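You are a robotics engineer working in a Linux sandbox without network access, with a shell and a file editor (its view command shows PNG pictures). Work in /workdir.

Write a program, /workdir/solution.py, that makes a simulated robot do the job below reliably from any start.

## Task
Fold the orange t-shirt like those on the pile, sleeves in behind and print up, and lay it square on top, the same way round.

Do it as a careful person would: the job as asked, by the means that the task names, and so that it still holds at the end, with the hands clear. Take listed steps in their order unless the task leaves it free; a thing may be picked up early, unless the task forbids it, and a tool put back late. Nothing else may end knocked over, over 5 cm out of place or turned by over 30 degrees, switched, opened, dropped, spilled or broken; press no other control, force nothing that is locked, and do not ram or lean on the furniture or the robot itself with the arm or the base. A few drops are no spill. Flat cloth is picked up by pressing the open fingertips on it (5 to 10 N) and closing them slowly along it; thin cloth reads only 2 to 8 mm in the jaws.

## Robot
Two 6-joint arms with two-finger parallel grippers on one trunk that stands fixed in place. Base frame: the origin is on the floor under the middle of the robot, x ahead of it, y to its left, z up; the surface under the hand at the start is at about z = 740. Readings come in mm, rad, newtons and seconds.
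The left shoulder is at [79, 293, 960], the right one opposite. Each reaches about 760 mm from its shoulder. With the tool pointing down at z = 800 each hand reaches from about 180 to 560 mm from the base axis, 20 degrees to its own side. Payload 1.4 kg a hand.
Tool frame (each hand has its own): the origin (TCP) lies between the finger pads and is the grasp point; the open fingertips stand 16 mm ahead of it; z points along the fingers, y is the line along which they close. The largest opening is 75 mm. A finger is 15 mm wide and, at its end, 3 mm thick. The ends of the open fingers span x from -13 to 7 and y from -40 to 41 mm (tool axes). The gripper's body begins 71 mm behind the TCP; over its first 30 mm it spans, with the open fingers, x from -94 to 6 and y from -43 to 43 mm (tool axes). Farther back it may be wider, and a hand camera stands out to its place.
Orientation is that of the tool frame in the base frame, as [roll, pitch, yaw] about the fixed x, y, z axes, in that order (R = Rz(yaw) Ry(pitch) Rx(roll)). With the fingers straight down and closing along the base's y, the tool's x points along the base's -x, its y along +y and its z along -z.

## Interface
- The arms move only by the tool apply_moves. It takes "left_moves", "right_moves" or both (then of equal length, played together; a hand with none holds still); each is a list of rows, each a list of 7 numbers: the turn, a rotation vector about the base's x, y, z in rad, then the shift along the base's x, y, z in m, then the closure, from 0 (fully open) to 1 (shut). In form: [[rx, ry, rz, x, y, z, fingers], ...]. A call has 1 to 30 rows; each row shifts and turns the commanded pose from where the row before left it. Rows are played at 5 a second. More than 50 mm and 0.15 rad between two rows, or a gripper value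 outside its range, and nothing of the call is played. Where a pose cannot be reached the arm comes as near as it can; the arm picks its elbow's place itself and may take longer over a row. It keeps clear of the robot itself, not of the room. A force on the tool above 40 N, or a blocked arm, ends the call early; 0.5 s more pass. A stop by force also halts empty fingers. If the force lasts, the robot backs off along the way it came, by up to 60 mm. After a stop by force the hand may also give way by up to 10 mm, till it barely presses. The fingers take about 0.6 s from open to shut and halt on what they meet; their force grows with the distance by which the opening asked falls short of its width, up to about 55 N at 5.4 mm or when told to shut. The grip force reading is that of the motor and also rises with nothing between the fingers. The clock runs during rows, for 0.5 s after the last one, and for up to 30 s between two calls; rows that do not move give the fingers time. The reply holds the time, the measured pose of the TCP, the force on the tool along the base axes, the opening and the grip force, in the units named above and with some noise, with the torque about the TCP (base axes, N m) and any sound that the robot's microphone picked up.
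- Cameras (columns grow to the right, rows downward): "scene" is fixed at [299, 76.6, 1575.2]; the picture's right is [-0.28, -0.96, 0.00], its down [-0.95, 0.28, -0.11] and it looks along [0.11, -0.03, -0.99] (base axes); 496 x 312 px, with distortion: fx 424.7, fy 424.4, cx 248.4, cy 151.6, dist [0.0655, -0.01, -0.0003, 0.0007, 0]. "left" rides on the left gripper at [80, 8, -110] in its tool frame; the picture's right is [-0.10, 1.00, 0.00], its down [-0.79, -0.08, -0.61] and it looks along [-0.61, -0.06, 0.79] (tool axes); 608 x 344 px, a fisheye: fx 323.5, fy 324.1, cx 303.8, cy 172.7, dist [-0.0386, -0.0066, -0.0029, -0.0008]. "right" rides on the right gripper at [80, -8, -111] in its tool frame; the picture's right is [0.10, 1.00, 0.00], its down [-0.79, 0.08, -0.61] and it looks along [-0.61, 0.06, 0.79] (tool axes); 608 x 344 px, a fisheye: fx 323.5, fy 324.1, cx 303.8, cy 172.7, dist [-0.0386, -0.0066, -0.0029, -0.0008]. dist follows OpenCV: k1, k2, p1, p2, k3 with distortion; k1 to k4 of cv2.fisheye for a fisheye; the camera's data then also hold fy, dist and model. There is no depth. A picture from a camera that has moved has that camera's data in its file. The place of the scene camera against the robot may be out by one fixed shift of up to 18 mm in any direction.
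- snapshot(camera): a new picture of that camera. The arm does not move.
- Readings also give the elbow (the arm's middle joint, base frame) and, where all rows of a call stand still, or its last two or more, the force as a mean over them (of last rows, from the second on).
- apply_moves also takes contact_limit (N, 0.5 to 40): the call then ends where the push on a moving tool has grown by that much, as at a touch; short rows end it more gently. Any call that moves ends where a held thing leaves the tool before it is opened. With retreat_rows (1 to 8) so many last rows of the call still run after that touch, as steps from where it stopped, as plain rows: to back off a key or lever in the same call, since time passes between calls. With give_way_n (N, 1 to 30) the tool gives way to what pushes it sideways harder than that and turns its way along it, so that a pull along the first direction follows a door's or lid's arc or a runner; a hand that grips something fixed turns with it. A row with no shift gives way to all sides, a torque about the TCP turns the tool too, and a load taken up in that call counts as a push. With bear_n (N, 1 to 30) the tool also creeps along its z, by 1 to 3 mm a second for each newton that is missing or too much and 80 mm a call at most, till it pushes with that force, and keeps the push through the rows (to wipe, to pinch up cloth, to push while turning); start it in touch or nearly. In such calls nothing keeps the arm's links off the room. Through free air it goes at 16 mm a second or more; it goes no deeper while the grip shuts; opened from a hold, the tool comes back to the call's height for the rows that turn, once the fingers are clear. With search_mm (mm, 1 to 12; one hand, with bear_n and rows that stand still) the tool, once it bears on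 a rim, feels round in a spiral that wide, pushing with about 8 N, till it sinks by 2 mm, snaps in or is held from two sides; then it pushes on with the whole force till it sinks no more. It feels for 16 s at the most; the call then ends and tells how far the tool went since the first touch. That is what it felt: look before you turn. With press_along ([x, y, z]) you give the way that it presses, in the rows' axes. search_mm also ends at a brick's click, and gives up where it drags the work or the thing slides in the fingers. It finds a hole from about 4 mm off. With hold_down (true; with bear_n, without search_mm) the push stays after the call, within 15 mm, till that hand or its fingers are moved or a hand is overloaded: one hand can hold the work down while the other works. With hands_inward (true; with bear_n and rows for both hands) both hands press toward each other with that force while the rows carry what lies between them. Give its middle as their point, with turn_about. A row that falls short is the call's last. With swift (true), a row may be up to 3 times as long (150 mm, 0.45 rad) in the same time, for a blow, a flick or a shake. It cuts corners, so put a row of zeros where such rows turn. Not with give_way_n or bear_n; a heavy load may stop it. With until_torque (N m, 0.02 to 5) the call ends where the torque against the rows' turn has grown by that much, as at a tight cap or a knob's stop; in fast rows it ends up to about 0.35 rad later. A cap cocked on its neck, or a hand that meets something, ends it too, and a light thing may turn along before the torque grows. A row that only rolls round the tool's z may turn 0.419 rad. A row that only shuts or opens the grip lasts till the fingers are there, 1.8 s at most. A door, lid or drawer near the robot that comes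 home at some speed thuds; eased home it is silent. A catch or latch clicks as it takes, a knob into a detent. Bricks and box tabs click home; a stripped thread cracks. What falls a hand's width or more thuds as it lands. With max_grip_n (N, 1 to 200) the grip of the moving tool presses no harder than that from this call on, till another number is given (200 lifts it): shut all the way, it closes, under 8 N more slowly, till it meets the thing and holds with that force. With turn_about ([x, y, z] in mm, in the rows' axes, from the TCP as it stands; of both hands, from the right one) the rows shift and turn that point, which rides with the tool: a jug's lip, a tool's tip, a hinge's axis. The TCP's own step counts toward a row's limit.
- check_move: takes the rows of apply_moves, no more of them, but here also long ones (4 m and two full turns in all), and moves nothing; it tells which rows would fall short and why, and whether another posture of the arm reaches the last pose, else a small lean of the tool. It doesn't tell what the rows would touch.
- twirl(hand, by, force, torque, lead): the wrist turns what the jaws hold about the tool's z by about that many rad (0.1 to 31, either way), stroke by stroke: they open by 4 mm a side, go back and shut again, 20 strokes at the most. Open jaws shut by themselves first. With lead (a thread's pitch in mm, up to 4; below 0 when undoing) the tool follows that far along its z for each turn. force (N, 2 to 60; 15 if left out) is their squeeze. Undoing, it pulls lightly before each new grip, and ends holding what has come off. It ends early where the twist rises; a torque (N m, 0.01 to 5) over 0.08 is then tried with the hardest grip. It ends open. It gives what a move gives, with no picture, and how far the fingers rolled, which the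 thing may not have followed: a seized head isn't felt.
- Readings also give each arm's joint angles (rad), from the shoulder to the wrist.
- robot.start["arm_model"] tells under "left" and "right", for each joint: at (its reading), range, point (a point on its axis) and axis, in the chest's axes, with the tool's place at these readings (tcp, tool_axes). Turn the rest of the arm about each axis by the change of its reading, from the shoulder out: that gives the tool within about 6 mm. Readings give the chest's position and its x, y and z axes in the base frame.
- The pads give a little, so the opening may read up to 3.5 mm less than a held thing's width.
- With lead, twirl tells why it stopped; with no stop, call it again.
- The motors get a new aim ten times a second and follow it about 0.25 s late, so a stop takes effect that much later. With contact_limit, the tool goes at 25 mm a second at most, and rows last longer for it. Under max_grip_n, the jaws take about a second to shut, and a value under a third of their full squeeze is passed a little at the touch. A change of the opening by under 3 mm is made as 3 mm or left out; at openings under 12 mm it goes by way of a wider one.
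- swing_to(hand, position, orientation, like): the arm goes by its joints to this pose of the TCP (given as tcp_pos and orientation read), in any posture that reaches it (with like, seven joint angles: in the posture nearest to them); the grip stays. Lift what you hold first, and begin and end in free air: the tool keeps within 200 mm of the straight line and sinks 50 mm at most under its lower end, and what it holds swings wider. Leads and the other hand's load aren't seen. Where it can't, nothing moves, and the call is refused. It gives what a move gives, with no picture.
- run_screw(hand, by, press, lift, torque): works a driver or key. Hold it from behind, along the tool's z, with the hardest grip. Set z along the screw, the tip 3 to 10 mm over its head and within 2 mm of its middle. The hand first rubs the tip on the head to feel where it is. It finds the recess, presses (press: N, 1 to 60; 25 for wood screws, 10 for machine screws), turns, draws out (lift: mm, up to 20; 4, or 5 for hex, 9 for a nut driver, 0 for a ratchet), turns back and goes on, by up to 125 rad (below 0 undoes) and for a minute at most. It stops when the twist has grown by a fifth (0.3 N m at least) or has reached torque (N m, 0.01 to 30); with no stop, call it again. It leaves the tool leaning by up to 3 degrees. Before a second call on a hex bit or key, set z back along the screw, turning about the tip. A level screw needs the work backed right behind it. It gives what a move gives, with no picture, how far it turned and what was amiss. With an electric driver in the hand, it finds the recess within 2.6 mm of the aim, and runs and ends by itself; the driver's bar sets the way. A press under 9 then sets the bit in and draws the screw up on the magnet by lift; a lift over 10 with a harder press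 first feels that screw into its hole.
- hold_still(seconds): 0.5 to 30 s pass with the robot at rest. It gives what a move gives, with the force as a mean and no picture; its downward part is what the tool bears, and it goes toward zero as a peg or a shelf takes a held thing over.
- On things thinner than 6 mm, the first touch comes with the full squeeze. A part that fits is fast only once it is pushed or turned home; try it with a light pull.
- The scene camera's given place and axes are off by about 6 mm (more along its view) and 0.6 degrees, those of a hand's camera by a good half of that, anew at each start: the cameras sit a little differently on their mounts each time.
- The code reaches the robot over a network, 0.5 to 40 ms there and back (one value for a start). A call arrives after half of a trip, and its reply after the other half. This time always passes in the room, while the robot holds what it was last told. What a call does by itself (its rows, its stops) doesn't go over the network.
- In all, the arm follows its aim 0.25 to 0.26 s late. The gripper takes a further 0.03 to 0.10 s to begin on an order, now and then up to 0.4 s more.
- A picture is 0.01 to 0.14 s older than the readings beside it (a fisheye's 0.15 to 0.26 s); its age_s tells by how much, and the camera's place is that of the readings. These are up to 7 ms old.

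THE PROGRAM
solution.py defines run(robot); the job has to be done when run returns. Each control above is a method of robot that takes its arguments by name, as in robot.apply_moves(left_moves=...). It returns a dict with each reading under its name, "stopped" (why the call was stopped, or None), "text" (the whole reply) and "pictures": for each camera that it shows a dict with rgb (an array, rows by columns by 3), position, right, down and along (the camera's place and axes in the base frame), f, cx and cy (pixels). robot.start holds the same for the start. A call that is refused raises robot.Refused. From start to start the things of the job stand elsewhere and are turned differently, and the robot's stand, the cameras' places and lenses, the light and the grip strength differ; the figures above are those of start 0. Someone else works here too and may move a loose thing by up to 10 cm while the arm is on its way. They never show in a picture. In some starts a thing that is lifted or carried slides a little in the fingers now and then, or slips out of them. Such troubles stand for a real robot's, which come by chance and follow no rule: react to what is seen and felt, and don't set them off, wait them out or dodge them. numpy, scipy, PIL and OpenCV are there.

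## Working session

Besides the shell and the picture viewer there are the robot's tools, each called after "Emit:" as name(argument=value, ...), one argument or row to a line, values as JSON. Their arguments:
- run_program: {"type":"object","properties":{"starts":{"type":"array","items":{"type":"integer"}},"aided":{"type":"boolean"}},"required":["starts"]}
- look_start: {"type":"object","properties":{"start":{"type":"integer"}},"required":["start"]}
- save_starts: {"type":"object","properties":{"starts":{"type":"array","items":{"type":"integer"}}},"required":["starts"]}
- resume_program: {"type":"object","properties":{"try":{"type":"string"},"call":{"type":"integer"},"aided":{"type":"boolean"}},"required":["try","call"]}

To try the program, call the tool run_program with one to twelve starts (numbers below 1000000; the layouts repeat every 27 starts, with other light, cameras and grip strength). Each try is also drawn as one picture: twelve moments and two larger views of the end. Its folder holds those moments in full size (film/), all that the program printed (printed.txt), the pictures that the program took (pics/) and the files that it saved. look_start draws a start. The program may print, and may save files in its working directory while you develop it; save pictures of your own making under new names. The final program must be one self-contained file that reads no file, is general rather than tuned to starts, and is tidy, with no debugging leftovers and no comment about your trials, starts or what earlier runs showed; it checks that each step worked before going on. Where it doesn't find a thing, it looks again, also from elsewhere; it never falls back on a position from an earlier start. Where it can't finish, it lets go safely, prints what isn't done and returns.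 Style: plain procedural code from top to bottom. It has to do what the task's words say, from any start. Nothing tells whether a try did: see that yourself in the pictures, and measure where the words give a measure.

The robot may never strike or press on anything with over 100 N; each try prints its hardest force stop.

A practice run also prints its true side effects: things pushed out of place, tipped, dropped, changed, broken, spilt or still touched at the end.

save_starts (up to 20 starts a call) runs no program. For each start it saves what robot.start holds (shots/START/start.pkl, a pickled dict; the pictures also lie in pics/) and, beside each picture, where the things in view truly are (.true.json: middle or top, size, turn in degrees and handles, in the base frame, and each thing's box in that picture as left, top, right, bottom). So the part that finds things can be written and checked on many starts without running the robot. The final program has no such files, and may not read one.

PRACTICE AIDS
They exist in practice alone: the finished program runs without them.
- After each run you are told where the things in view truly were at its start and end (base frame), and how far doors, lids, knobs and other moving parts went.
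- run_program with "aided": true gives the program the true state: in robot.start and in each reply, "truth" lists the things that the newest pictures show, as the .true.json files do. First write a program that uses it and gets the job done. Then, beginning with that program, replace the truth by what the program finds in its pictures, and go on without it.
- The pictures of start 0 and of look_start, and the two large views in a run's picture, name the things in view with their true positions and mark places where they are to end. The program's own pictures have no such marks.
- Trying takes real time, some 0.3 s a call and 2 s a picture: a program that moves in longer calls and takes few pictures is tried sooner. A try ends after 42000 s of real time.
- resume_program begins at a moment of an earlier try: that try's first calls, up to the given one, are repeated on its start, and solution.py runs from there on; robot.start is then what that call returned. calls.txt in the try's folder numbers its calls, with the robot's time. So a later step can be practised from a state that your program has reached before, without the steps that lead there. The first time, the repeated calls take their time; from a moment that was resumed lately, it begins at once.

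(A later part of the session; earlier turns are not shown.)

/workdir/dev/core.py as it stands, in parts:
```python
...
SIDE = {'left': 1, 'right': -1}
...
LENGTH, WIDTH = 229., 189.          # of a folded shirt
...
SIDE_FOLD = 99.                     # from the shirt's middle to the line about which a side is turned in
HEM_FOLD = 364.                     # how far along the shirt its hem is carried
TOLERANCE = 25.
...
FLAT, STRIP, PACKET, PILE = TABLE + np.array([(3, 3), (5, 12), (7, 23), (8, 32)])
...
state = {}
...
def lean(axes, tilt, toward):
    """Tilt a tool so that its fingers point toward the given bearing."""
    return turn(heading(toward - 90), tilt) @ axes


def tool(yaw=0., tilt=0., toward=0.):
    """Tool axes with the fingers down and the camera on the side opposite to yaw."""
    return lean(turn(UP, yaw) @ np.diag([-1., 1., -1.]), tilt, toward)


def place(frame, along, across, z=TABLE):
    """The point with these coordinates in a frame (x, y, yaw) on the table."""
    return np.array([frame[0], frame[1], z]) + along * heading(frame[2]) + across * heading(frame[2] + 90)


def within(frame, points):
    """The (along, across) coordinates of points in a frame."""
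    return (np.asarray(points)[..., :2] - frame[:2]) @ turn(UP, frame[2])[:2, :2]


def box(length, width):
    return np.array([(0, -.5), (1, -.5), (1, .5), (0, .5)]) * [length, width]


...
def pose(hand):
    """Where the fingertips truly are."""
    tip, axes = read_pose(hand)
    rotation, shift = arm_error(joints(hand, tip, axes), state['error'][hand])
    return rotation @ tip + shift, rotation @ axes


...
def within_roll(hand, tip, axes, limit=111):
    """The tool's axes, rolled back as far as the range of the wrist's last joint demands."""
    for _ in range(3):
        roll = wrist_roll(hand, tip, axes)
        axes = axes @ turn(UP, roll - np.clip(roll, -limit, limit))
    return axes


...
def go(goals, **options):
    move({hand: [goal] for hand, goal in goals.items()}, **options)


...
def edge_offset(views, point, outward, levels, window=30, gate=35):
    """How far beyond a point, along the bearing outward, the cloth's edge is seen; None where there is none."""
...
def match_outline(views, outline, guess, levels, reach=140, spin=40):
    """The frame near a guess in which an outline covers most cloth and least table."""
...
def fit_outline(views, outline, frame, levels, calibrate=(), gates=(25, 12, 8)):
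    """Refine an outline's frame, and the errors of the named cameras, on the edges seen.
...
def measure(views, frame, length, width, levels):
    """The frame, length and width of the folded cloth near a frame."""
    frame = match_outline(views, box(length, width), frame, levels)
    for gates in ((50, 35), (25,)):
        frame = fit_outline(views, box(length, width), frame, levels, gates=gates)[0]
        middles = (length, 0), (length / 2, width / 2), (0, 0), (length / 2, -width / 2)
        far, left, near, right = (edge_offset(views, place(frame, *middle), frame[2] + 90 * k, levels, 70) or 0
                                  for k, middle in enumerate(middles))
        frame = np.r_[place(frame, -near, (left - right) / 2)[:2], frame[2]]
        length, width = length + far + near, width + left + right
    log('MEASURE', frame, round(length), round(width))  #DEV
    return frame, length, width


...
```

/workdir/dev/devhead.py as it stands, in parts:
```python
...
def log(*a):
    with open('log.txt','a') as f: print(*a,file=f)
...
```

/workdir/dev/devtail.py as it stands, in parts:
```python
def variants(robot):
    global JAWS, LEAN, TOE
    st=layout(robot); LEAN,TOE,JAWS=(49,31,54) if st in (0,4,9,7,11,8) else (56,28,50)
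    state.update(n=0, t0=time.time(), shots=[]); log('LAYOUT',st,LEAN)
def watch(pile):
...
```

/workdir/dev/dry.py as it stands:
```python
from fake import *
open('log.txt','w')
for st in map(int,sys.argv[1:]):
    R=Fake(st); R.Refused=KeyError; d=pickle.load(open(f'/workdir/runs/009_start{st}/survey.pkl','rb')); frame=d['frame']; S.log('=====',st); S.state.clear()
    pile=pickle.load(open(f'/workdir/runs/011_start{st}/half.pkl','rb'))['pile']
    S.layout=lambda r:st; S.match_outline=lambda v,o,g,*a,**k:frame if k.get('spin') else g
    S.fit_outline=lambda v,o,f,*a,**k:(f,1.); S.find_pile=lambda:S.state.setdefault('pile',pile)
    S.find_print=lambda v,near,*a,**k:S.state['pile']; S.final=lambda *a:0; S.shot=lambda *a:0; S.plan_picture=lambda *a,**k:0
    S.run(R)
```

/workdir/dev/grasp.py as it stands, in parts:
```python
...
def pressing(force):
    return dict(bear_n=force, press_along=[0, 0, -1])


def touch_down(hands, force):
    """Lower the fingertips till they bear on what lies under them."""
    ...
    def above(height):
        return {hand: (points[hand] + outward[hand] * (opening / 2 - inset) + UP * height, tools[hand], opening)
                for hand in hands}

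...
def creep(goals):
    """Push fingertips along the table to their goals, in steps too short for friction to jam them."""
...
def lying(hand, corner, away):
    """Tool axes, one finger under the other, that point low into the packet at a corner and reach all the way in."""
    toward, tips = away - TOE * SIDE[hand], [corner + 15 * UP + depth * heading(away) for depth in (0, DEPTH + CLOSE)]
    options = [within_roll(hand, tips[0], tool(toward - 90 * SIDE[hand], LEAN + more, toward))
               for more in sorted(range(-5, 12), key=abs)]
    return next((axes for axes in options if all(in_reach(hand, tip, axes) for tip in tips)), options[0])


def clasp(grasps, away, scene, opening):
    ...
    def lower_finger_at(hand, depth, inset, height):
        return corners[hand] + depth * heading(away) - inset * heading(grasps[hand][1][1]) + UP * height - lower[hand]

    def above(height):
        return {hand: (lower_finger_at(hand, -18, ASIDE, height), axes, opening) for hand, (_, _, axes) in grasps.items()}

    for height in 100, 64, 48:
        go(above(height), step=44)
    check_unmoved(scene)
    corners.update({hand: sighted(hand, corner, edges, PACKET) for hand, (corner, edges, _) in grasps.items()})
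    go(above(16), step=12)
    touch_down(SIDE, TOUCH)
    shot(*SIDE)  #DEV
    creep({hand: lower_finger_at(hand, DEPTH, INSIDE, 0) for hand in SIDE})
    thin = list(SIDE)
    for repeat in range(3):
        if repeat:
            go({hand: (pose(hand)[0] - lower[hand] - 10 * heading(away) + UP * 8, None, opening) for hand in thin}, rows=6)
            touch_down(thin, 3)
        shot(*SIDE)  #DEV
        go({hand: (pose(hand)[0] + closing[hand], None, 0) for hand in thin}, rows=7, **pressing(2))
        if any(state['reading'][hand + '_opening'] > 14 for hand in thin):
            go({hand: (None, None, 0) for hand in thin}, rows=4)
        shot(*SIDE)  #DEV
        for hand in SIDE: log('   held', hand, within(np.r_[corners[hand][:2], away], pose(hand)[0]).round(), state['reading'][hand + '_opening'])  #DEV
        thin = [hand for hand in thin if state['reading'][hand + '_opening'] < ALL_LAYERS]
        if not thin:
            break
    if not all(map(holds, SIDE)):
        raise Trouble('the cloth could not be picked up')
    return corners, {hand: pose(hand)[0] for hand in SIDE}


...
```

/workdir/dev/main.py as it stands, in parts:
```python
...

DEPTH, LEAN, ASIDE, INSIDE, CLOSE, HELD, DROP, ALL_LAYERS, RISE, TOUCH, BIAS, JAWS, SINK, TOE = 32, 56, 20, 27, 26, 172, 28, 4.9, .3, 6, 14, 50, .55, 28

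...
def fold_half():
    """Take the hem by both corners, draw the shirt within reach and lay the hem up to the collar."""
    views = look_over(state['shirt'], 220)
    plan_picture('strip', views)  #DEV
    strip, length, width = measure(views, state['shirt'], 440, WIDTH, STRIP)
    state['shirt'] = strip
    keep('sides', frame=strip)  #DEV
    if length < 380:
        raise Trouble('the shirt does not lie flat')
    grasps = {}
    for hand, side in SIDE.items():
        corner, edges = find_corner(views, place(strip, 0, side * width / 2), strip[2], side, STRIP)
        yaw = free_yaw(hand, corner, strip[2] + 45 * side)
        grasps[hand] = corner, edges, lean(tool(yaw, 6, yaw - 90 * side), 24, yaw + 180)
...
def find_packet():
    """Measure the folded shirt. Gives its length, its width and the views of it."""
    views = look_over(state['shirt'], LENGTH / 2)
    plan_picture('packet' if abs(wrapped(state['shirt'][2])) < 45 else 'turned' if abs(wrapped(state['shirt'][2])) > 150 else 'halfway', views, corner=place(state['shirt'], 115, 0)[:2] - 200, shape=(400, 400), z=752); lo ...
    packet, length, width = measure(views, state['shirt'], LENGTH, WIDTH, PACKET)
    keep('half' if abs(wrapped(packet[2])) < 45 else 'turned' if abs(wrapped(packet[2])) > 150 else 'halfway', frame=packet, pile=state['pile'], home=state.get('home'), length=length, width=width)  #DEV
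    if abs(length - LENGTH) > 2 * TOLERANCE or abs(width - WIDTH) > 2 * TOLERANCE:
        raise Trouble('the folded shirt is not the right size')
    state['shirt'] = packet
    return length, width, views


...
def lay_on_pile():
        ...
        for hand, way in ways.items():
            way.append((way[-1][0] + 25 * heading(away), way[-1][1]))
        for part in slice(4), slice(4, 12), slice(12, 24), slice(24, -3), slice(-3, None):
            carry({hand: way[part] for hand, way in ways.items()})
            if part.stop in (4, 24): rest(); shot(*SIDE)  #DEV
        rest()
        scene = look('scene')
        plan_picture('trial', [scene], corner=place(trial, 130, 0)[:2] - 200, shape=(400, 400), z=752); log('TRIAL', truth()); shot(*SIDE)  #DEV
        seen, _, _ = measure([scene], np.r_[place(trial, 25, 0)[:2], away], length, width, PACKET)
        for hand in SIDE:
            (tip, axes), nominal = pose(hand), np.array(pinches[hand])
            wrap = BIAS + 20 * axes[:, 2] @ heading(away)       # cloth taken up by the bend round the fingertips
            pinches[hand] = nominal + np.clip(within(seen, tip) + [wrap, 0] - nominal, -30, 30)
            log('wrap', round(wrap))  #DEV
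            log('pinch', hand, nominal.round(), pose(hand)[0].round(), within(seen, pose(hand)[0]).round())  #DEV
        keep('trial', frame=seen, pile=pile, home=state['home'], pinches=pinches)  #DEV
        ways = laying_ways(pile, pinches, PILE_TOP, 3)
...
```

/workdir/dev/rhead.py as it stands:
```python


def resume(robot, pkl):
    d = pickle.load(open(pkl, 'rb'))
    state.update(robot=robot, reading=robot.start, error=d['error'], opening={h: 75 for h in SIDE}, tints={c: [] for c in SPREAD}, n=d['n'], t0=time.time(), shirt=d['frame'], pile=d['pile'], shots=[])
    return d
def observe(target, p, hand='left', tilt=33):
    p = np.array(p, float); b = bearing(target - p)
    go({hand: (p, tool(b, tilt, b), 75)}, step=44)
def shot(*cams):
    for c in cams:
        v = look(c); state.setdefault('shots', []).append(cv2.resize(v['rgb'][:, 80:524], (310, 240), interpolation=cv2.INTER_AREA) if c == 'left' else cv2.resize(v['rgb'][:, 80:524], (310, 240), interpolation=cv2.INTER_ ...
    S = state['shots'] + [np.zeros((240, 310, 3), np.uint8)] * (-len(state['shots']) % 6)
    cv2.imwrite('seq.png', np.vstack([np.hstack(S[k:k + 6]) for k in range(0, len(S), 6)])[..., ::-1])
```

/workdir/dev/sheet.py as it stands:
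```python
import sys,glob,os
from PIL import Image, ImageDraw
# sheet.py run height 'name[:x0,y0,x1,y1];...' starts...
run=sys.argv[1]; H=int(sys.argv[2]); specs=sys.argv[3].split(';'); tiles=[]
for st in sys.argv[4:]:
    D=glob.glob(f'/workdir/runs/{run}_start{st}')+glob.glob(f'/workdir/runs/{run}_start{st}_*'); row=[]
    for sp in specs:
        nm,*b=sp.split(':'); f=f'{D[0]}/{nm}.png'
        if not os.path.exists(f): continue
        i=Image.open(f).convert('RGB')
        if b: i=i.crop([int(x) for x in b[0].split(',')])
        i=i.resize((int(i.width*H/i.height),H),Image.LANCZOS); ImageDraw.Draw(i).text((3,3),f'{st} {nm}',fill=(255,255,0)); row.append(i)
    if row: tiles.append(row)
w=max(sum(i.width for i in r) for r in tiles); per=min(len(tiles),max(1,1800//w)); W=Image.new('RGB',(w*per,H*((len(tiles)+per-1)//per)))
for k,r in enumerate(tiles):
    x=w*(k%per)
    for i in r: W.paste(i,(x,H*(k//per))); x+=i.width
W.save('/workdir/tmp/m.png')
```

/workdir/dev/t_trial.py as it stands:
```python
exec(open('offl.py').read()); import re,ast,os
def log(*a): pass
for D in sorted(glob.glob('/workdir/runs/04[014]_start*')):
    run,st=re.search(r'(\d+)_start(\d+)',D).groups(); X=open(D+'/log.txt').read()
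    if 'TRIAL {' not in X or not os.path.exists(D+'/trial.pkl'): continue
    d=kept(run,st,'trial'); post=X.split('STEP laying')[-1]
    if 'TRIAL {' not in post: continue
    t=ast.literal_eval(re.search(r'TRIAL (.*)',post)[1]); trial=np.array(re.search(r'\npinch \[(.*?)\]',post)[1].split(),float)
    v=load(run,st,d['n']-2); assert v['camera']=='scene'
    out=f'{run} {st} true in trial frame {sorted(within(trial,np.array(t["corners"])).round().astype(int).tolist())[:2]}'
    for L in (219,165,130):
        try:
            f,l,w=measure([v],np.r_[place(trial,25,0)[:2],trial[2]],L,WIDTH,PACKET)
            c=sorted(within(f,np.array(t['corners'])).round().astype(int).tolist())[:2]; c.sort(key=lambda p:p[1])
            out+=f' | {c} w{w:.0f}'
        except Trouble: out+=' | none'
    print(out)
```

```bash
cd /workdir/dev; mkdir -p old44; cp core.py grasp.py main.py devtail.py old44/; python3 - <<'EOF'
s=open('t_trial.py').read()
a=s.index("    for L in"); 
s=s[:a]+"""    for L,off,gs in ((219,50,((50,35),(25,))),(260,50,((35,25),(15,))),(180,50,((35,25),(20,)))):
        f,l,w=measure2([v],np.r_[place(trial,off,0)[:2],trial[2]+3],L,WIDTH,PACKET,gs)
        c=sorted(within(f,np.array(t['corners'])).round().astype(int).tolist())[:2]; c.sort(key=lambda p:p[1])
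        out+=f' | {c} w{w:.0f}'
    print(out)
"""
s=s.replace("for D in","""def measure2(views, frame, length, width, levels, gs):
    for gates in gs:
        frame = fit_outline(views, box(length, width), frame, levels, gates=gates)[0]
        middles = (length, 0), (length / 2, width / 2), (0, 0), (length / 2, -width / 2)
        far, left, near, right = (edge_offset(views, place(frame, *middle), frame[2] + 90 * k, levels, 70) or 0
                                  for k, middle in enumerate(middles))
        frame = np.r_[place(frame, -near, (left - right) / 2)[:2], frame[2]]
        length, width = length + far + near, width + left + right
    return frame, length, width
for D in""",1)
open('t_trial2.py','w').write(s)
EOF
python3 t_trial2.py
```

```text
040 324 true in trial frame [[43, 87], [48, -103]] | [[5, -94], [1, 96]] w195 | [[5, -93], [1, 97]] w197 | [[5, -94], [1, 96]] w195
040 325 true in trial frame [[32, -70], [59, 118]] | [[5, -95], [7, 94]] w189 | [[5, -96], [7, 94]] w193 | [[5, -95], [7, 94]] w189
040 327 true in trial frame [[35, 90], [41, -99]] | [[-7, -93], [-9, 96]] w183 | [[-7, -92], [-8, 96]] w182 | [[-6, -93], [-10, 95]] w183
040 328 true in trial frame [[19, -99], [30, 93]] | [[2, -99], [-1, 93]] w192 | [[2, -98], [-1, 94]] w187 | [[2, -99], [-1, 93]] w192
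040 330 true in trial frame [[28, -81], [32, 108]] | [[-6, -85], [-11, 104]] w186 | [[-5, -86], [-12, 103]] w186 | [[-7, -85], [-10, 104]] w185
040 331 true in trial frame [[47, -92], [76, 83]] | [[13, -82], [31, 95]] w190 | [[12, -80], [32, 97]] w183 | [[12, -80], [32, 96]] w192
040 332 true in trial frame [[46, 85], [47, -104]] | [[1, -100], [3, 89]] w197 | [[1, -102], [3, 87]] w196 | [[2, -98], [3, 91]] w200
040 333 true in trial frame [[53, -102], [56, 99]] | [[2, -97], [2, 105]] w202 | [[2, -94], [3, 108]] w206 | [[2, -97], [2, 105]] w202
040 334 true in trial frame [[60, 91], [70, -98]] | [[12, -93], [12, 97]] w198 | [[12, -94], [12, 96]] w200 | [[12, -92], [12, 97]] w194
040 335 true in trial frame [[40, -69], [58, 120]] | [[7, -88], [2, 102]] w183 | [[6, -88], [2, 102]] w181 | [[7, -88], [2, 102]] w185
040 336 true in trial frame [[43, 83], [56, -105]] | [[-1, -94], [-1, 95]] w186 | [[-1, -94], [0, 95]] w185 | [[-1, -94], [-1, 95]] w186
040 337 true in trial frame [[50, 80], [63, -110]] | [[7, -98], [4, 92]] w195 | [[6, -100], [4, 90]] w192 | [[7, -98], [4, 92]] w195
041 351 true in trial frame [[38, -84], [45, 104]] | [[8, -90], [6, 98]] w197 | [[7, -90], [6, 99]] w198 | [[7, -90], [6, 98]] w196
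041 352 true in trial frame [[50, -100], [61, 85]] | [[3, -91], [18, 93]] w194 | [[2, -89], [19, 95]] w193 | [[2, -89], [19, 95]] w198
041 354 true in trial frame [[30, -93], [31, 96]] | [[-2, -91], [-4, 98]] w178 | [[1, -91], [-5, 98]] w184 | [[-3, -91], [-4, 99]] w178
041 355 true in trial frame [[37, 101], [62, -82]] | [[33, -94], [3, 88]] w192 | [[33, -92], [3, 90]] w187 | [[34, -97], [2, 85]] w197
041 357 true in trial frame [[29, 77], [59, -100]] | [[2, -88], [-6, 90]] w180 | [[2, -87], [-6, 92]] w181 | [[1, -89], [-5, 90]] w180
041 358 true in trial frame [[56, -95], [59, 96]] | [[8, -96], [6, 95]] w189 | [[8, -95], [7, 95]] w187 | [[9, -96], [6, 94]] w190
041 359 true in trial frame [[54, 82], [67, -104]] | [[8, -95], [2, 92]] w187 | [[8, -96], [2, 91]] w188 | [[8, -94], [2, 93]] w185
041 360 true in trial frame [[46, 86], [56, -103]] | [[6, -95], [7, 94]] w199 | [[6, -96], [7, 93]] w198 | [[7, -95], [7, 94]] w199
041 361 true in trial frame [[34, -81], [37, 97]] | [[6, -94], [1, 84]] w183 | [[5, -93], [1, 85]] w186 | [[6, -94], [1, 84]] w182
041 362 true in trial frame [[63, 121], [70, -73]] | [[47, -99], [7, 91]] w193 | [[42, -94], [10, 97]] w188 | [[44, -99], [9, 91]] w199
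041 363 true in trial frame [[58, 97], [69, -64]] | [[30, -72], [1, 87]] w171 | [[28, -69], [1, 90]] w170 | [[31, -75], [-1, 83]] w172
041 364 true in trial frame [[46, 79], [67, -109]] | [[14, -97], [9, 92]] w178 | [[14, -95], [6, 93]] w183 | [[14, -97], [8, 92]] w182
044 378 true in trial frame [[56, -81], [58, 97]] | [[6, -88], [8, 90]] w169 | [[7, -88], [8, 90]] w166 | [[7, -88], [8, 90]] w172
044 379 true in trial frame [[26, 72], [67, -113]] | [[6, -92], [4, 98]] w180 | [[6, -90], [3, 100]] w178 | [[6, -94], [3, 96]] w184
044 381 true in trial frame [[37, 76], [75, -108]] | [[15, -91], [11, 97]] w184 | [[14, -91], [9, 97]] w186 | [[13, -92], [13, 95]] w178
044 382 true in trial frame [[45, 84], [57, -106]] | [[3, -97], [-4, 93]] w180 | [[3, -96], [-4, 94]] w178 | [[3, -96], [-4, 93]] w182
044 384 true in trial frame [[33, 86], [61, -91]] | [[-7, -86], [-15, 92]] w181 | [[-8, -86], [-14, 92]] w176 | [[-9, -88], [-21, 91]] w183
044 385 true in trial frame [[33, 74], [71, -112]] | [[-3, -89], [-7, 101]] w187 | [[-3, -89], [-7, 101]] w186 | [[-2, -90], [-8, 100]] w188
044 386 true in trial frame [[49, 81], [64, -107]] | [[-1, -98], [-1, 91]] w181 | [[0, -96], [-2, 93]] w189 | [[-1, -98], [-1, 91]] w181
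044 387 true in trial frame [[56, -105], [58, 86]] | [[0, -96], [2, 96]] w202 | [[-1, -93], [3, 98]] w200 | [[0, -97], [2, 94]] w200
044 388 true in trial frame [[59, -114], [83, 80]] | [[14, -80], [66, 109]] w192 | [[-18, -67], [78, 103]] w189 | [[-11, -65], [90, 102]] w202
044 389 true in trial frame [[24, 38], [75, -114]] | [[1, -83], [-6, 77]] w160 | [[1, -71], [-4, 89]] w170 | [[4, -86], [-8, 74]] w160
044 390 true in trial frame [[38, 81], [65, -105]] | [[1, -93], [-2, 95]] w178 | [[2, -94], [-2, 94]] w177 | [[2, -93], [-2, 95]] w179
044 391 true in trial frame [[43, 73], [72, -104]] | [[16, -87], [9, 92]] w189 | [[16, -87], [9, 92]] w188 | [[17, -87], [10, 92]] w190
```

```bash
cd /workdir/dev; python3 - <<'EOF'
s=open('core.py').read()
s=s.replace('''    """The frame, length and width of the folded cloth near a frame."""
    frame = match_outline(views, box(length, width), frame, levels)
''','''    """The frame, length and width of the folded cloth, from a rough guess of them."""
''')
open('core.py','w').write(s)
s=open('main.py').read()
s=s.replace('''    strip, length, width = measure(views, state['shirt'], 440, WIDTH, STRIP)
''','''    strip = match_outline(views, box(440, WIDTH), state['shirt'], STRIP)
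    strip, length, width = measure(views, strip, 440, WIDTH, STRIP)
''')
s=s.replace('''    packet, length, width = measure(views, state['shirt'], LENGTH, WIDTH, PACKET)
''','''    packet = match_outline(views, box(LENGTH, WIDTH), state['shirt'], PACKET)
    packet, length, width = measure(views, packet, LENGTH, WIDTH, PACKET)
''')
s=s.replace("np.r_[place(trial, 25, 0)[:2], away], length","np.r_[place(trial, 50, 0)[:2], away], length")
s=s.replace("SINK, TOE = 32, 56, 20, 27, 26, 172, 28, 4.9, .3, 6, 14, 50, .55, 28","SINK, TOE, CANT = 32, 52, 22, 27, 26, 172, 28, 4.9, .3, 6, 14, 54, .55, 0, 26")
open('main.py','w').write(s)
s=open('core.py').read(); s=s.replace("HEM_FOLD = 364.","HEM_FOLD = 365."); open('core.py','w').write(s)
s=open('grasp.py').read()
s=s.replace('''    options = [within_roll(hand, tips[0], tool(toward - 90 * SIDE[hand], LEAN + more, toward))
               for more in sorted(range(-5, 12), key=abs)]
''','''    inward = toward - 90 * SIDE[hand]
    options = [within_roll(hand, tips[0], lean(tool(inward, CANT, inward), LEAN + more, toward)) for more in range(12)]
''')
old=s[s.index("    go(above(16), step=12)\n"):s.index("    if not all(map(holds, SIDE)):")]
new='''    go(above(16), step=12)
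    thin = list(SIDE)
    for depth in DEPTH, DEPTH + 22:
        if depth > DEPTH:       # the upper finger fell short of the hem: draw it out from under it and go in deeper
            go({hand: (None, None, 14) for hand in thin}, rows=2)
            go({hand: (lower_finger_at(hand, 12, INSIDE, 10) + .7 * lower[hand], None, 14) for hand in thin}, step=12)
            go({hand: (lower_finger_at(hand, 6, INSIDE, 12), None, opening) for hand in thin}, rows=4)
        touch_down(thin, TOUCH)
        shot(*SIDE)  #DEV
        creep({hand: lower_finger_at(hand, depth, INSIDE, 0) for hand in thin})
        shot(*SIDE)  #DEV
        go({hand: (pose(hand)[0] + closing[hand], None, 0) for hand in thin}, rows=7, **pressing(2))
        if any(state['reading'][hand + '_opening'] > 14 for hand in thin):
            go({hand: (None, None, 0) for hand in thin}, rows=4)
        shot(*SIDE)  #DEV
        for hand in SIDE: log('   held', hand, within(np.r_[corners[hand][:2], away], pose(hand)[0]).round(), state['reading'][hand + '_opening'])  #DEV
        thin = [hand for hand in thin if state['reading'][hand + '_opening'] < ALL_LAYERS]
        if not thin:
            break
'''
s=s.replace(old,new)
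open('grasp.py','w').write(s)
s=open('devtail.py').read()
s=s.replace("global JAWS, LEAN, TOE","global JAWS, LEAN, TOE, CANT").replace("LEAN,TOE,JAWS=(49,31,54) if st in (0,4,9,7,11,8) else (56,28,50)","LEAN,TOE,CANT=(52,4,25) if st in (0,1,4,9,10,11) else (51,17,17)").replace("st,LEAN)","st,TOE)")
open('devtail.py','w').write(s)
EOF
sh mk.sh core.py grasp.py main.py devtail.py rhead.py; python3 dry.py 0 1 3 4 6 7 8 9 10 11 12 13 2>&1 | tail -30; grep -c '??' /workdir/tmp/dry/log.txt; grep '??' /workdir/tmp/dry/log.txt | cut -c1-200 | sort | uniq -c | sort -rn | head -20
```

```text
The shirt lies folded on the pile.
The shirt lies folded on the pile.
The shirt lies folded on the pile.
The shirt lies folded on the pile.
The shirt lies folded on the pile.
The shirt lies folded on the pile.
The shirt lies folded on the pile.
The shirt lies folded on the pile.
The shirt lies folded on the pile.
The shirt lies folded on the pile.
The shirt lies folded on the pile.
The shirt lies folded on the pile.
19
      6    ?? limit left [189. -96. 752.] q6 90 span 361
      5    ?? limit left [189. -96. 745.] q6 90 span 361
      1    ?? limit left [196. -55. 836.] q6 84 span 352
      1    ?? limit left [189. -96. 828.] q6 90 span 372
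      1    ?? limit left [189. -96. 794.] q6 90 span 365
      1    ?? limit left [189. -96. 778.] q6 90 span 363
      1    ?? limit left [ 199. -110.  745.] q6 90 span 378
      1    ?? limit left [ 196. -107.  745.] q6 90 span 374
      1    ?? limit left [ 194. -103.  745.] q6 90 span 369
      1    ?? limit left [ 192. -100.  745.] q6 90 span 365
```

Emit:
run_program(
  starts=[405,406,408,409,411,412,413,414,415,416,417,418],
  aided=true,
)

```text
start 405: the program ran to its end; ended at 317 s after 256 calls; force stops 2, the hardest at 40 N; side effects: none; picture: runs/045_start405/film.png
truly, at the start (base frame, mm): orange t-shirt middle [529.0, -1.0, 742.0], its own corners (two of the hem, then the upper outer ends) [[313.0, -188.0, 742.0], [284.0, 144.0, 742.0], [621.0, 260.0, 743.0], [666.0, -243.0, 743.0]], the middle of its top edge [731.0, 17.0, 742.0], 100% lying open
truly, at the end (base frame, mm): orange t-shirt middle [426.0, -439.0, 796.0], its own corners (two of the hem, then the upper outer ends) [[529.0, -383.0, 792.0], [512.0, -503.0, 787.0], [447.0, -400.0, 787.0], [425.0, -470.0, 791.0]], the middle of its top edge [522.0, -438.0, 799.0], 26% lying open; folded orange t-shirt middle [440.0, -436.0, 771.0], turned -92.0 degrees; folded orange t-shirt middle [449.0, -440.0, 750.0], turned -93.0 degrees
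The shirt lies folded on the pile.

start 406: the program ran to its end; ended at 302 s after 248 calls; force stops 0; side effects: none; picture: runs/045_start406/film.png
truly, at the start (base frame, mm): orange t-shirt middle [456.0, -15.0, 742.0], its own corners (two of the hem, then the upper outer ends) [[227.0, -185.0, 742.0], [222.0, 148.0, 742.0], [567.0, 239.0, 743.0], [574.0, -266.0, 743.0]], the middle of its top edge [659.0, -12.0, 742.0], 100% lying open; folded orange t-shirt middle [452.0, -388.0, 771.0], turned -83.0 degrees; folded orange t-shirt middle [464.0, -379.0, 750.0], turned -86.0 degrees
truly, at the end (base frame, mm): orange t-shirt middle [424.0, -401.0, 794.0], its own corners (two of the hem, then the upper outer ends) [[513.0, -331.0, 800.0], [524.0, -477.0, 793.0], [434.0, -372.0, 787.0], [423.0, -412.0, 798.0]], the middle of its top edge [525.0, -389.0, 789.0], 28% lying open; folded orange t-shirt middle [437.0, -392.0, 771.0], turned -84.0 degrees; folded orange t-shirt middle [448.0, -389.0, 750.0], turned -86.0 degrees
The shirt lies folded on the pile.

start 408: the program ran to its end; ended at 308 s after 252 calls; force stops 0; side effects: none; picture: runs/045_start408/film.png
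truly, at the start (base frame, mm): orange t-shirt middle [475.0, -42.0, 742.0], its own corners (two of the hem, then the upper outer ends) [[223.0, -175.0, 742.0], [268.0, 155.0, 742.0], [623.0, 193.0, 743.0], [554.0, -307.0, 743.0]], the middle of its top edge [676.0, -69.0, 742.0], 100% lying open; folded orange t-shirt middle [448.0, -455.0, 771.0], turned -102.0 degrees; folded orange t-shirt middle [458.0, -456.0, 750.0], turned -105.0 degrees
truly, at the end (base frame, mm): orange t-shirt middle [433.0, -462.0, 793.0], its own corners (two of the hem, then the upper outer ends) [[535.0, -407.0, 788.0], [507.0, -544.0, 788.0], [458.0, -433.0, 786.0], [442.0, -488.0, 790.0]], the middle of its top edge [542.0, -471.0, 787.0], 29% lying open; folded orange t-shirt middle [448.0, -457.0, 771.0], turned -102.0 degrees; folded orange t-shirt middle [457.0, -463.0, 750.0], turned -104.0 degrees
The shirt lies folded on the pile.

start 409: the program ran to its end; ended at 310 s after 251 calls; force stops 0; side effects: none; picture: runs/045_start409/film.png
truly, at the start (base frame, mm): orange t-shirt middle [440.0, 63.0, 742.0], its own corners (two of the hem, then the upper outer ends) [[203.0, -96.0, 742.0], [214.0, 236.0, 742.0], [563.0, 311.0, 743.0], [547.0, -193.0, 743.0]], the middle of its top edge [643.0, 56.0, 742.0], 100% lying open; folded orange t-shirt middle [333.0, -307.0, 771.0], turned -114.0 degrees; folded orange t-shirt middle [342.0, -303.0, 750.0], turned -117.0 degrees
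truly, at the end (base frame, mm): orange t-shirt middle [314.0, -286.0, 797.0], its own corners (two of the hem, then the upper outer ends) [[417.0, -298.0, 796.0], [316.0, -374.0, 783.0], [369.0, -282.0, 794.0], [287.0, -316.0, 798.0]], the middle of its top edge [401.0, -338.0, 787.0], 26% lying open; folded orange t-shirt middle [329.0, -305.0, 771.0], turned -115.0 degrees; folded orange t-shirt middle [336.0, -304.0, 750.0], turned -119.0 degrees
The shirt lies folded on the pile.

start 411: the program ran to its end; ended at 365 s after 294 calls; force stops 1, the hardest at 40 N; side effects: none; picture: runs/045_start411/film.png
truly, at the start (base frame, mm): orange t-shirt middle [473.0, 43.0, 742.0], its own corners (two of the hem, then the upper outer ends) [[268.0, -156.0, 742.0], [220.0, 174.0, 742.0], [550.0, 309.0, 743.0], [624.0, -190.0, 743.0]], the middle of its top edge [674.0, 73.0, 742.0], 100% lying open; folded orange t-shirt middle [395.0, -462.0, 771.0], turned -58.0 degrees; folded orange t-shirt middle [401.0, -457.0, 750.0], turned -61.0 degrees
truly, at the end (base frame, mm): orange t-shirt middle [384.0, -471.0, 794.0], its own corners (two of the hem, then the upper outer ends) [[441.0, -356.0, 789.0], [514.0, -466.0, 798.0], [392.0, -441.0, 787.0], [397.0, -500.0, 790.0]], the middle of its top edge [465.0, -427.0, 787.0], 29% lying open; folded orange t-shirt middle [401.0, -461.0, 771.0], turned -60.0 degrees; folded orange t-shirt middle [408.0, -456.0, 750.0], turned -60.0 degrees
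The shirt lies folded on the pile.

start 412: the program ran to its end; ended at 306 s after 244 calls; force stops 0; side effects: none; picture: runs/045_start412/film.png
truly, at the start (base frame, mm): orange t-shirt middle [524.0, 19.0, 742.0], its own corners (two of the hem, then the upper outer ends) [[275.0, -120.0, 742.0], [313.0, 211.0, 742.0], [667.0, 257.0, 743.0], [610.0, -244.0, 743.0]], the middle of its top edge [726.0, -4.0, 742.0], 100% lying open; folded orange t-shirt middle [420.0, -399.0, 771.0], turned -101.0 degrees; folded orange t-shirt middle [430.0, -401.0, 750.0], turned -103.0 degrees
truly, at the end (base frame, mm): orange t-shirt middle [391.0, -398.0, 795.0], its own corners (two of the hem, then the upper outer ends) [[492.0, -352.0, 788.0], [474.0, -489.0, 787.0], [427.0, -372.0, 787.0], [385.0, -414.0, 791.0]], the middle of its top edge [490.0, -412.0, 788.0], 28% lying open; folded orange t-shirt middle [408.0, -398.0, 771.0], turned -102.0 degrees; folded orange t-shirt middle [416.0, -407.0, 750.0], turned -103.0 degrees
The shirt lies folded on the pile.

start 413: the program ran to its end; ended at 330 s after 265 calls; force stops 0; side effects: none; picture: runs/045_start413/film.png
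truly, at the start (base frame, mm): orange t-shirt middle [449.0, 44.0, 742.0], its own corners (two of the hem, then the upper outer ends) [[194.0, -84.0, 742.0], [246.0, 245.0, 742.0], [602.0, 275.0, 743.0], [523.0, -223.0, 743.0]], the middle of its top edge [649.0, 12.0, 742.0], 100% lying open; folded orange t-shirt middle [354.0, -437.0, 771.0], turned -69.0 degrees; folded orange t-shirt middle [362.0, -428.0, 750.0], turned -72.0 degrees
truly, at the end (base frame, mm): orange t-shirt middle [332.0, -446.0, 795.0], its own corners (two of the hem, then the upper outer ends) [[410.0, -337.0, 788.0], [435.0, -486.0, 787.0], [324.0, -435.0, 787.0], [355.0, -469.0, 797.0]], the middle of its top edge [430.0, -432.0, 789.0], 28% lying open; folded orange t-shirt middle [344.0, -444.0, 771.0], turned -73.0 degrees; folded orange t-shirt middle [352.0, -439.0, 750.0], turned -73.0 degrees
The shirt lies folded on the pile.

start 414: the program ran to its end; ended at 314 s after 251 calls; force stops 1, the hardest at 40 N; side effects: none; picture: runs/045_start414/film.png
truly, at the start (base frame, mm): orange t-shirt middle [486.0, 3.0, 742.0], its own corners (two of the hem, then the upper outer ends) [[311.0, -223.0, 742.0], [217.0, 97.0, 742.0], [524.0, 277.0, 743.0], [668.0, -207.0, 743.0]], the middle of its top edge [680.0, 60.0, 742.0], 100% lying open; folded orange t-shirt middle [433.0, -415.0, 771.0], turned -73.0 degrees; folded orange t-shirt middle [442.0, -404.0, 750.0], turned -76.0 degrees
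truly, at the end (base frame, mm): orange t-shirt middle [399.0, -426.0, 796.0], its own corners (two of the hem, then the upper outer ends) [[474.0, -339.0, 787.0], [511.0, -454.0, 788.0], [379.0, -396.0, 787.0], [404.0, -451.0, 797.0]], the middle of its top edge [493.0, -401.0, 793.0], 27% lying open; folded orange t-shirt middle [415.0, -427.0, 771.0], turned -75.0 degrees; folded orange t-shirt middle [426.0, -421.0, 750.0], turned -75.0 degrees
The shirt lies folded on the pile.

start 415: the program ran to its end; ended at 373 s after 312 calls; force stops 0; side effects: none; picture: runs/045_start415/film.png
truly, at the start (base frame, mm): orange t-shirt middle [513.0, 11.0, 742.0], its own corners (two of the hem, then the upper outer ends) [[337.0, -214.0, 742.0], [244.0, 106.0, 742.0], [553.0, 285.0, 743.0], [693.0, -200.0, 743.0]], the middle of its top edge [708.0, 67.0, 742.0], 100% lying open; folded orange t-shirt middle [450.0, -448.0, 771.0], turned -98.0 degrees; folded orange t-shirt middle [460.0, -452.0, 750.0], turned -101.0 degrees
truly, at the end (base frame, mm): orange t-shirt middle [484.0, -393.0, 777.0], its own corners (two of the hem, then the upper outer ends) [[571.0, -397.0, 777.0], [506.0, -545.0, 787.0], [457.0, -405.0, 786.0], [562.0, -344.0, 744.0]], the middle of its top edge [580.0, -316.0, 742.0], 33% lying open; folded orange t-shirt middle [439.0, -462.0, 771.0], turned -102.0 degrees; folded orange t-shirt middle [448.0, -466.0, 750.0], turned -103.0 degrees
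Trouble in putting the pile back: the pile was not found
Trouble in leaving the shirt square on the pile: its print does not show
Trouble in leaving the shirt square on the pile: its print does not show
Trouble in leaving the shirt square on the pile: its print does not show
Not done: leaving the shirt square on the pile

start 416: the program ran to its end; ended at 304 s after 239 calls; force stops 0; side effects: none; picture: runs/045_start416/film.png
truly, at the start (base frame, mm): orange t-shirt middle [453.0, 130.0, 742.0], its own corners (two of the hem, then the upper outer ends) [[197.0, 4.0, 742.0], [252.0, 333.0, 742.0], [608.0, 360.0, 743.0], [524.0, -138.0, 743.0]], the middle of its top edge [653.0, 96.0, 742.0], 100% lying open; folded orange t-shirt middle [461.0, -357.0, 771.0], turned -104.0 degrees; folded orange t-shirt middle [470.0, -357.0, 750.0], turned -107.0 degrees
truly, at the end (base frame, mm): orange t-shirt middle [444.0, -372.0, 794.0], its own corners (two of the hem, then the upper outer ends) [[547.0, -322.0, 787.0], [504.0, -443.0, 787.0], [465.0, -348.0, 787.0], [451.0, -416.0, 792.0]], the middle of its top edge [549.0, -393.0, 784.0], 27% lying open; folded orange t-shirt middle [461.0, -359.0, 771.0], turned -104.0 degrees; folded orange t-shirt middle [469.0, -364.0, 750.0], turned -106.0 degrees
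The shirt lies folded on the pile.

start 417: the program ran to its end; ended at 310 s after 244 calls; force stops 1, the hardest at 40 N; side effects: none; picture: runs/045_start417/film.png
truly, at the start (base frame, mm): orange t-shirt middle [496.0, 42.0, 742.0], its own corners (two of the hem, then the upper outer ends) [[235.0, -74.0, 742.0], [303.0, 252.0, 742.0], [660.0, 266.0, 743.0], [557.0, -229.0, 743.0]], the middle of its top edge [695.0, 1.0, 742.0], 100% lying open; folded orange t-shirt middle [501.0, -375.0, 771.0], turned -96.0 degrees; folded orange t-shirt middle [511.0, -378.0, 750.0], turned -99.0 degrees
truly, at the end (base frame, mm): orange t-shirt middle [469.0, -391.0, 795.0], its own corners (two of the hem, then the upper outer ends) [[576.0, -342.0, 789.0], [543.0, -485.0, 791.0], [478.0, -354.0, 793.0], [464.0, -418.0, 793.0]], the middle of its top edge [569.0, -398.0, 794.0], 26% lying open; folded orange t-shirt middle [495.0, -378.0, 771.0], turned -96.0 degrees; folded orange t-shirt middle [504.0, -385.0, 750.0], turned -98.0 degrees
The shirt lies folded on the pile.

start 418: the program ran to its end; ended at 347 s after 268 calls; force stops 1, the hardest at 40 N; side effects: none; picture: runs/045_start418/film.png
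truly, at the start (base frame, mm): orange t-shirt middle [438.0, -129.0, 742.0], its own corners (two of the hem, then the upper outer ends) [[251.0, -344.0, 742.0], [175.0, -19.0, 742.0], [492.0, 143.0, 743.0], [607.0, -348.0, 743.0]], the middle of its top edge [635.0, -82.0, 742.0], 100% lying open; folded orange t-shirt middle [382.0, -509.0, 771.0], turned -82.0 degrees; folded orange t-shirt middle [394.0, -499.0, 750.0], turned -85.0 degrees
truly, at the end (base frame, mm): orange t-shirt middle [345.0, -514.0, 794.0], its own corners (two of the hem, then the upper outer ends) [[446.0, -429.0, 789.0], [439.0, -571.0, 787.0], [367.0, -483.0, 790.0], [342.0, -532.0, 798.0]], the middle of its top edge [448.0, -504.0, 788.0], 28% lying open; folded orange t-shirt middle [355.0, -520.0, 771.0], turned -82.0 degrees; folded orange t-shirt middle [367.0, -514.0, 750.0], turned -85.0 degrees
While pushing the pile: a move was stopped (stopped in row 3 (right hand): the force on the tool passed its limit at 40 N (the readings are from after the stop); the commanded pose is now the measured one)
The shirt lies folded on the pile.
```

```bash
cd /workdir/dev; S="405 406 408 409 411 412 413 414 415 416 417 418"; python3 sheet.py 045 225 'turned:0,0,400,400;trial;laid;final' $S; python3 layq.py 045 $S; for s in $S; do echo $s $(grep -h "held" /workdir/runs/045_start$s/log.txt | tail -n +5 | tr -s ' \n' ' '); grep -h -B1 "stopped" /workdir/runs/045_start$s/log.txt | cut -c1-190; grep TROUBLE /workdir/runs/045_start$s/log.txt; done
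```

```text
405 0 4 yaw 18 top [7, -3] [7, -3] [ 7. -1.] -1.0 hang low [-6, -108] z845 | fold 15,16 far 211,213 neck [203, -2] hem [208, 195] sides [-102, -84, 72, 88] top 825
      trial [189. 189.] [[1, 91], [9, -99], [161, 84], [163, -91]] neck [131, -1] pinch ['147.  67.', '140. -65.']
406 1 4 yaw 11 top [7, 0] [7, 0] [7. 3.] -1.9 hang low [37, 92] z841 | fold 12,24 far 201,212 neck [209, -6] hem [204, 198] sides [-104, -104, 90, 98] top 819
      trial [216. 196.] [[2, -100], [3, 101], [159, 96], [167, -106]] neck [133, -13] pinch ['144.  68.', '152. -73.']
408 3 17 yaw 29 top [11, 0] [11, 0] [11.  3.] -1.3 hang low [-19, -100] z853 | fold 17,20 far 209,213 neck [220, 6] hem [201, 200] sides [-110, -100, 91, 93] top 824
      trial [241. 206.] [[10, -96], [11, 104], [161, 105], [177, -100]] neck [146, 1] pinch ['153.  66.', '160. -54.']
409 4 4 yaw -23 top [12, -4] [12, -4] [11. -2.] -1.1 hang low [-11, 97] z830 | fold 18,19 far 195,210 neck [203, -1] hem [202, 142] sides [-83, -80, 87, 110] top 829
      trial [227. 204.] [[-5, 96], [14, -91], [162, -115], [164, 87]] neck [155, -15] pinch ['154.  71.', '153. -48.']
411 6 17 yaw -29 top [4, 2] [4, 2] [4. 4.] -0.7 hang low [-22, 85] z831 | fold 3,9 far 211,220 neck [191, 2] hem [206, 213] sides [-89, -86, 92, 93] top 820
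      trial [218. 182.] [[-7, 92], [-2, -88], [151, -89], [152, 97]] neck [115, 10] pinch ['147.  59.', '135. -67.']
412 7 17 yaw 19 top [7, 5] [7, 5] [7. 6.] -0.8 hang low [-3, -98] z839 | fold 12,13 far 206,215 neck [204, 7] hem [194, 203] sides [-99, -89, 91, 91] top 822
      trial [218. 199.] [[-4, 96], [0, -94], [152, 103], [154, -96]] neck [131, 7] pinch ['147.  78.', '137. -68.']
413 8 17 yaw -28 top [12, -2] [13, -1] [12. -0.] -0.5 hang low [38, -96] z855 | fold 18,26 far 211,227 neck [211, -15] hem [221, 199] sides [-88, -86, 101, 102] top 825
      trial [226. 197.] [[5, 93], [7, -97], [164, -102], [176, 88]] neck [147, -24] pinch ['158.  58.', '149. -58.']
414 9 4 yaw -6 top [1, -2] [1, -2] [ 1. -0.] -1.1 hang low [-11, -95] z838 | fold 9,20 far 211,212 neck [197, 2] hem [196, 199] sides [-91, -74, 90, 98] top 824
      trial [209. 192.] [[-4, -92], [-3, 97], [151, 93], [153, -93]] neck [125, -2] pinch ['138.  63.', '138. -52.']
415 10 4 yaw 24 top [6, 1] [6, 1] [5. 4.] -1.5 hang low [34, 98] z839 | fold 101,170 far 212,229 neck [228, 157] hem [228, 200] sides [-88, -70, 214, 257] top 841
      trial [217. 184.] [[9, 99], [12, -88], [134, 89], [162, -91]] neck [126, -7] pinch ['127.  70.', '144. -64.']
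416 11 4 yaw 40 top [4, 6] [4, 6] [4. 7.] -0.5 hang low [-3, 87] z823 | fold 10,14 far 209,211 neck [213, -7] hem [194, 180] sides [-103, -88, 84, 85] top 820
      trial [228. 190.] [[1, 96], [4, -93], [156, 87], [167, -88]] neck [138, -7] pinch ['147.  63.', '152. -65.']
417 12 17 yaw 40 top [1, 6] [1, 6] [1. 8.] -1.1 hang low [-39, -97] z829 | fold -4,11 far 187,199 neck [191, -7] hem [192, 173] sides [-102, -99, 67, 87] top 824
      trial [217. 186.] [[-8, -92], [-3, 97], [139, 93], [152, -102]] neck [122, -3] pinch ['139.  62.', '137. -53.']
418 13 17 yaw -13 top [18, -3] [18, -3] [18.  1.] -1.9 hang low [38, 95] z830 | fold 21,46 far 223,243 neck [227, 2] hem [236, 207] sides [-96, -75, 86, 110] top 824
      trial [217. 205.] [[6, -91], [10, 99], [164, -103], [164, 90]] neck [140, -7] pinch ['143.  61.', '140. -59.']
405 held left [ 64. -29.] 8.0 held right [60. 34.] 7.0
 c179 creep t=224/1642 |l [503 307 768] e=[-10   0   1] re=0 tilt=56 op=52.8 |r [519 172 762] e=[-11   5   2] re=1 tilt=59 op=54.6
   !! stopped in row 3 (left hand): the force on the tool passed its limit at 40 N (the readings are from after the stop); the commanded pose is now the measured one
--
 c181 creep t=227/1690 |l [519 309 768] e=[-8  1  1] re=1 tilt=57 op=52.8 |r [540 175 762] e=[-6  7  1] re=1 tilt=60 op=54.6
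   !! stopped in row 3 (left hand): the force on the tool passed its limit at 40 N (the readings are from after the stop); the commanded pose is now the measured one
406 held left [ 67. -28.] 9.0 held right [63. 22.] 8.6
408 held left [ 59. -31.] 7.8 held right [61. 25.] 8.1
409 held left [ 61. -27.] 6.8 held right [60. 23.] 5.0
411 held left [ 58. -29.] 8.8 held right [62. 30.] 6.1
 c198 creep t=249/1679 |l [497 298 769] e=[-8  0  2] re=0 tilt=55 op=54.1 |r [511 177 758] e=[-7  5  1] re=1 tilt=55 op=54.1
   !! stopped in row 3 (left hand): the force on the tool passed its limit at 40 N (the readings are from after the stop); the commanded pose is now the measured one
412 held left [ 63. -30.] 7.8 held right [63. 24.] 9.0
413 held left [ 59. -29.] 5.1 held right [64. 23.] 8.2
414 held left [ 69. -30.] 7.5 held right [60. 30.] 7.3
 c177 creep t=223/1710 |l [513 263 771] e=[-7 -3  1] re=1 tilt=57 op=53.7 |r [540 151 769] e=[-3  4  2] re=1 tilt=58 op=53.9
   !! stopped in row 3 (left hand): the force on the tool passed its limit at 40 N (the readings are from after the stop); the commanded pose is now the measured one
415 held left [ 59. -26.] 3.8 held right [62. 25.] 8.0 held left [ 77. -27.] 6.8 held right [64. 24.] 8.0
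TROUBLE the pile was not found
TROUBLE its print does not show
TROUBLE its print does not show
TROUBLE its print does not show
416 held left [ 70. -29.] 9.2 held right [63. 23.] 7.8
417 held left [ 49. -33.] 7.4 held right [48. 33.] 5.0
 c175 clasp t=225/1797 |l [530 305 761] e=[-5 -7  9] re=0 tilt=54 op=38.9 |r [547 189 766] e=[-10   3  11] re=0 tilt=54 op=46.8
   !! stopped in row 2 (right hand): the force on the tool passed its limit at 40 N (the readings are from after the stop); the commanded pose is now the measured one
418 held left [ 63. -32.] 8.0 held right [52. 19.] 8.0
 c227 shove t=295/3088 |r [ 345 -240  739] e=[ 1 40 -3] re=3 tilt=7 op=74.9
   !! stopped in row 3 (right hand): the force on the tool passed its limit at 40 N (the readings are from after the stop); the commanded pose is now the measured one
TROUBLE a move was stopped (stopped in row 3 (right hand): the force on the tool passed its limit at 40 N (the readings are from after the stop); the commanded pose is now the measured one)
TROUBLE a move was stopped (stopped in row 3 (right hand): the force on the tool passed its limit at 40 N (the readings are from after the stop); the commanded pose is now the measured one)
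```

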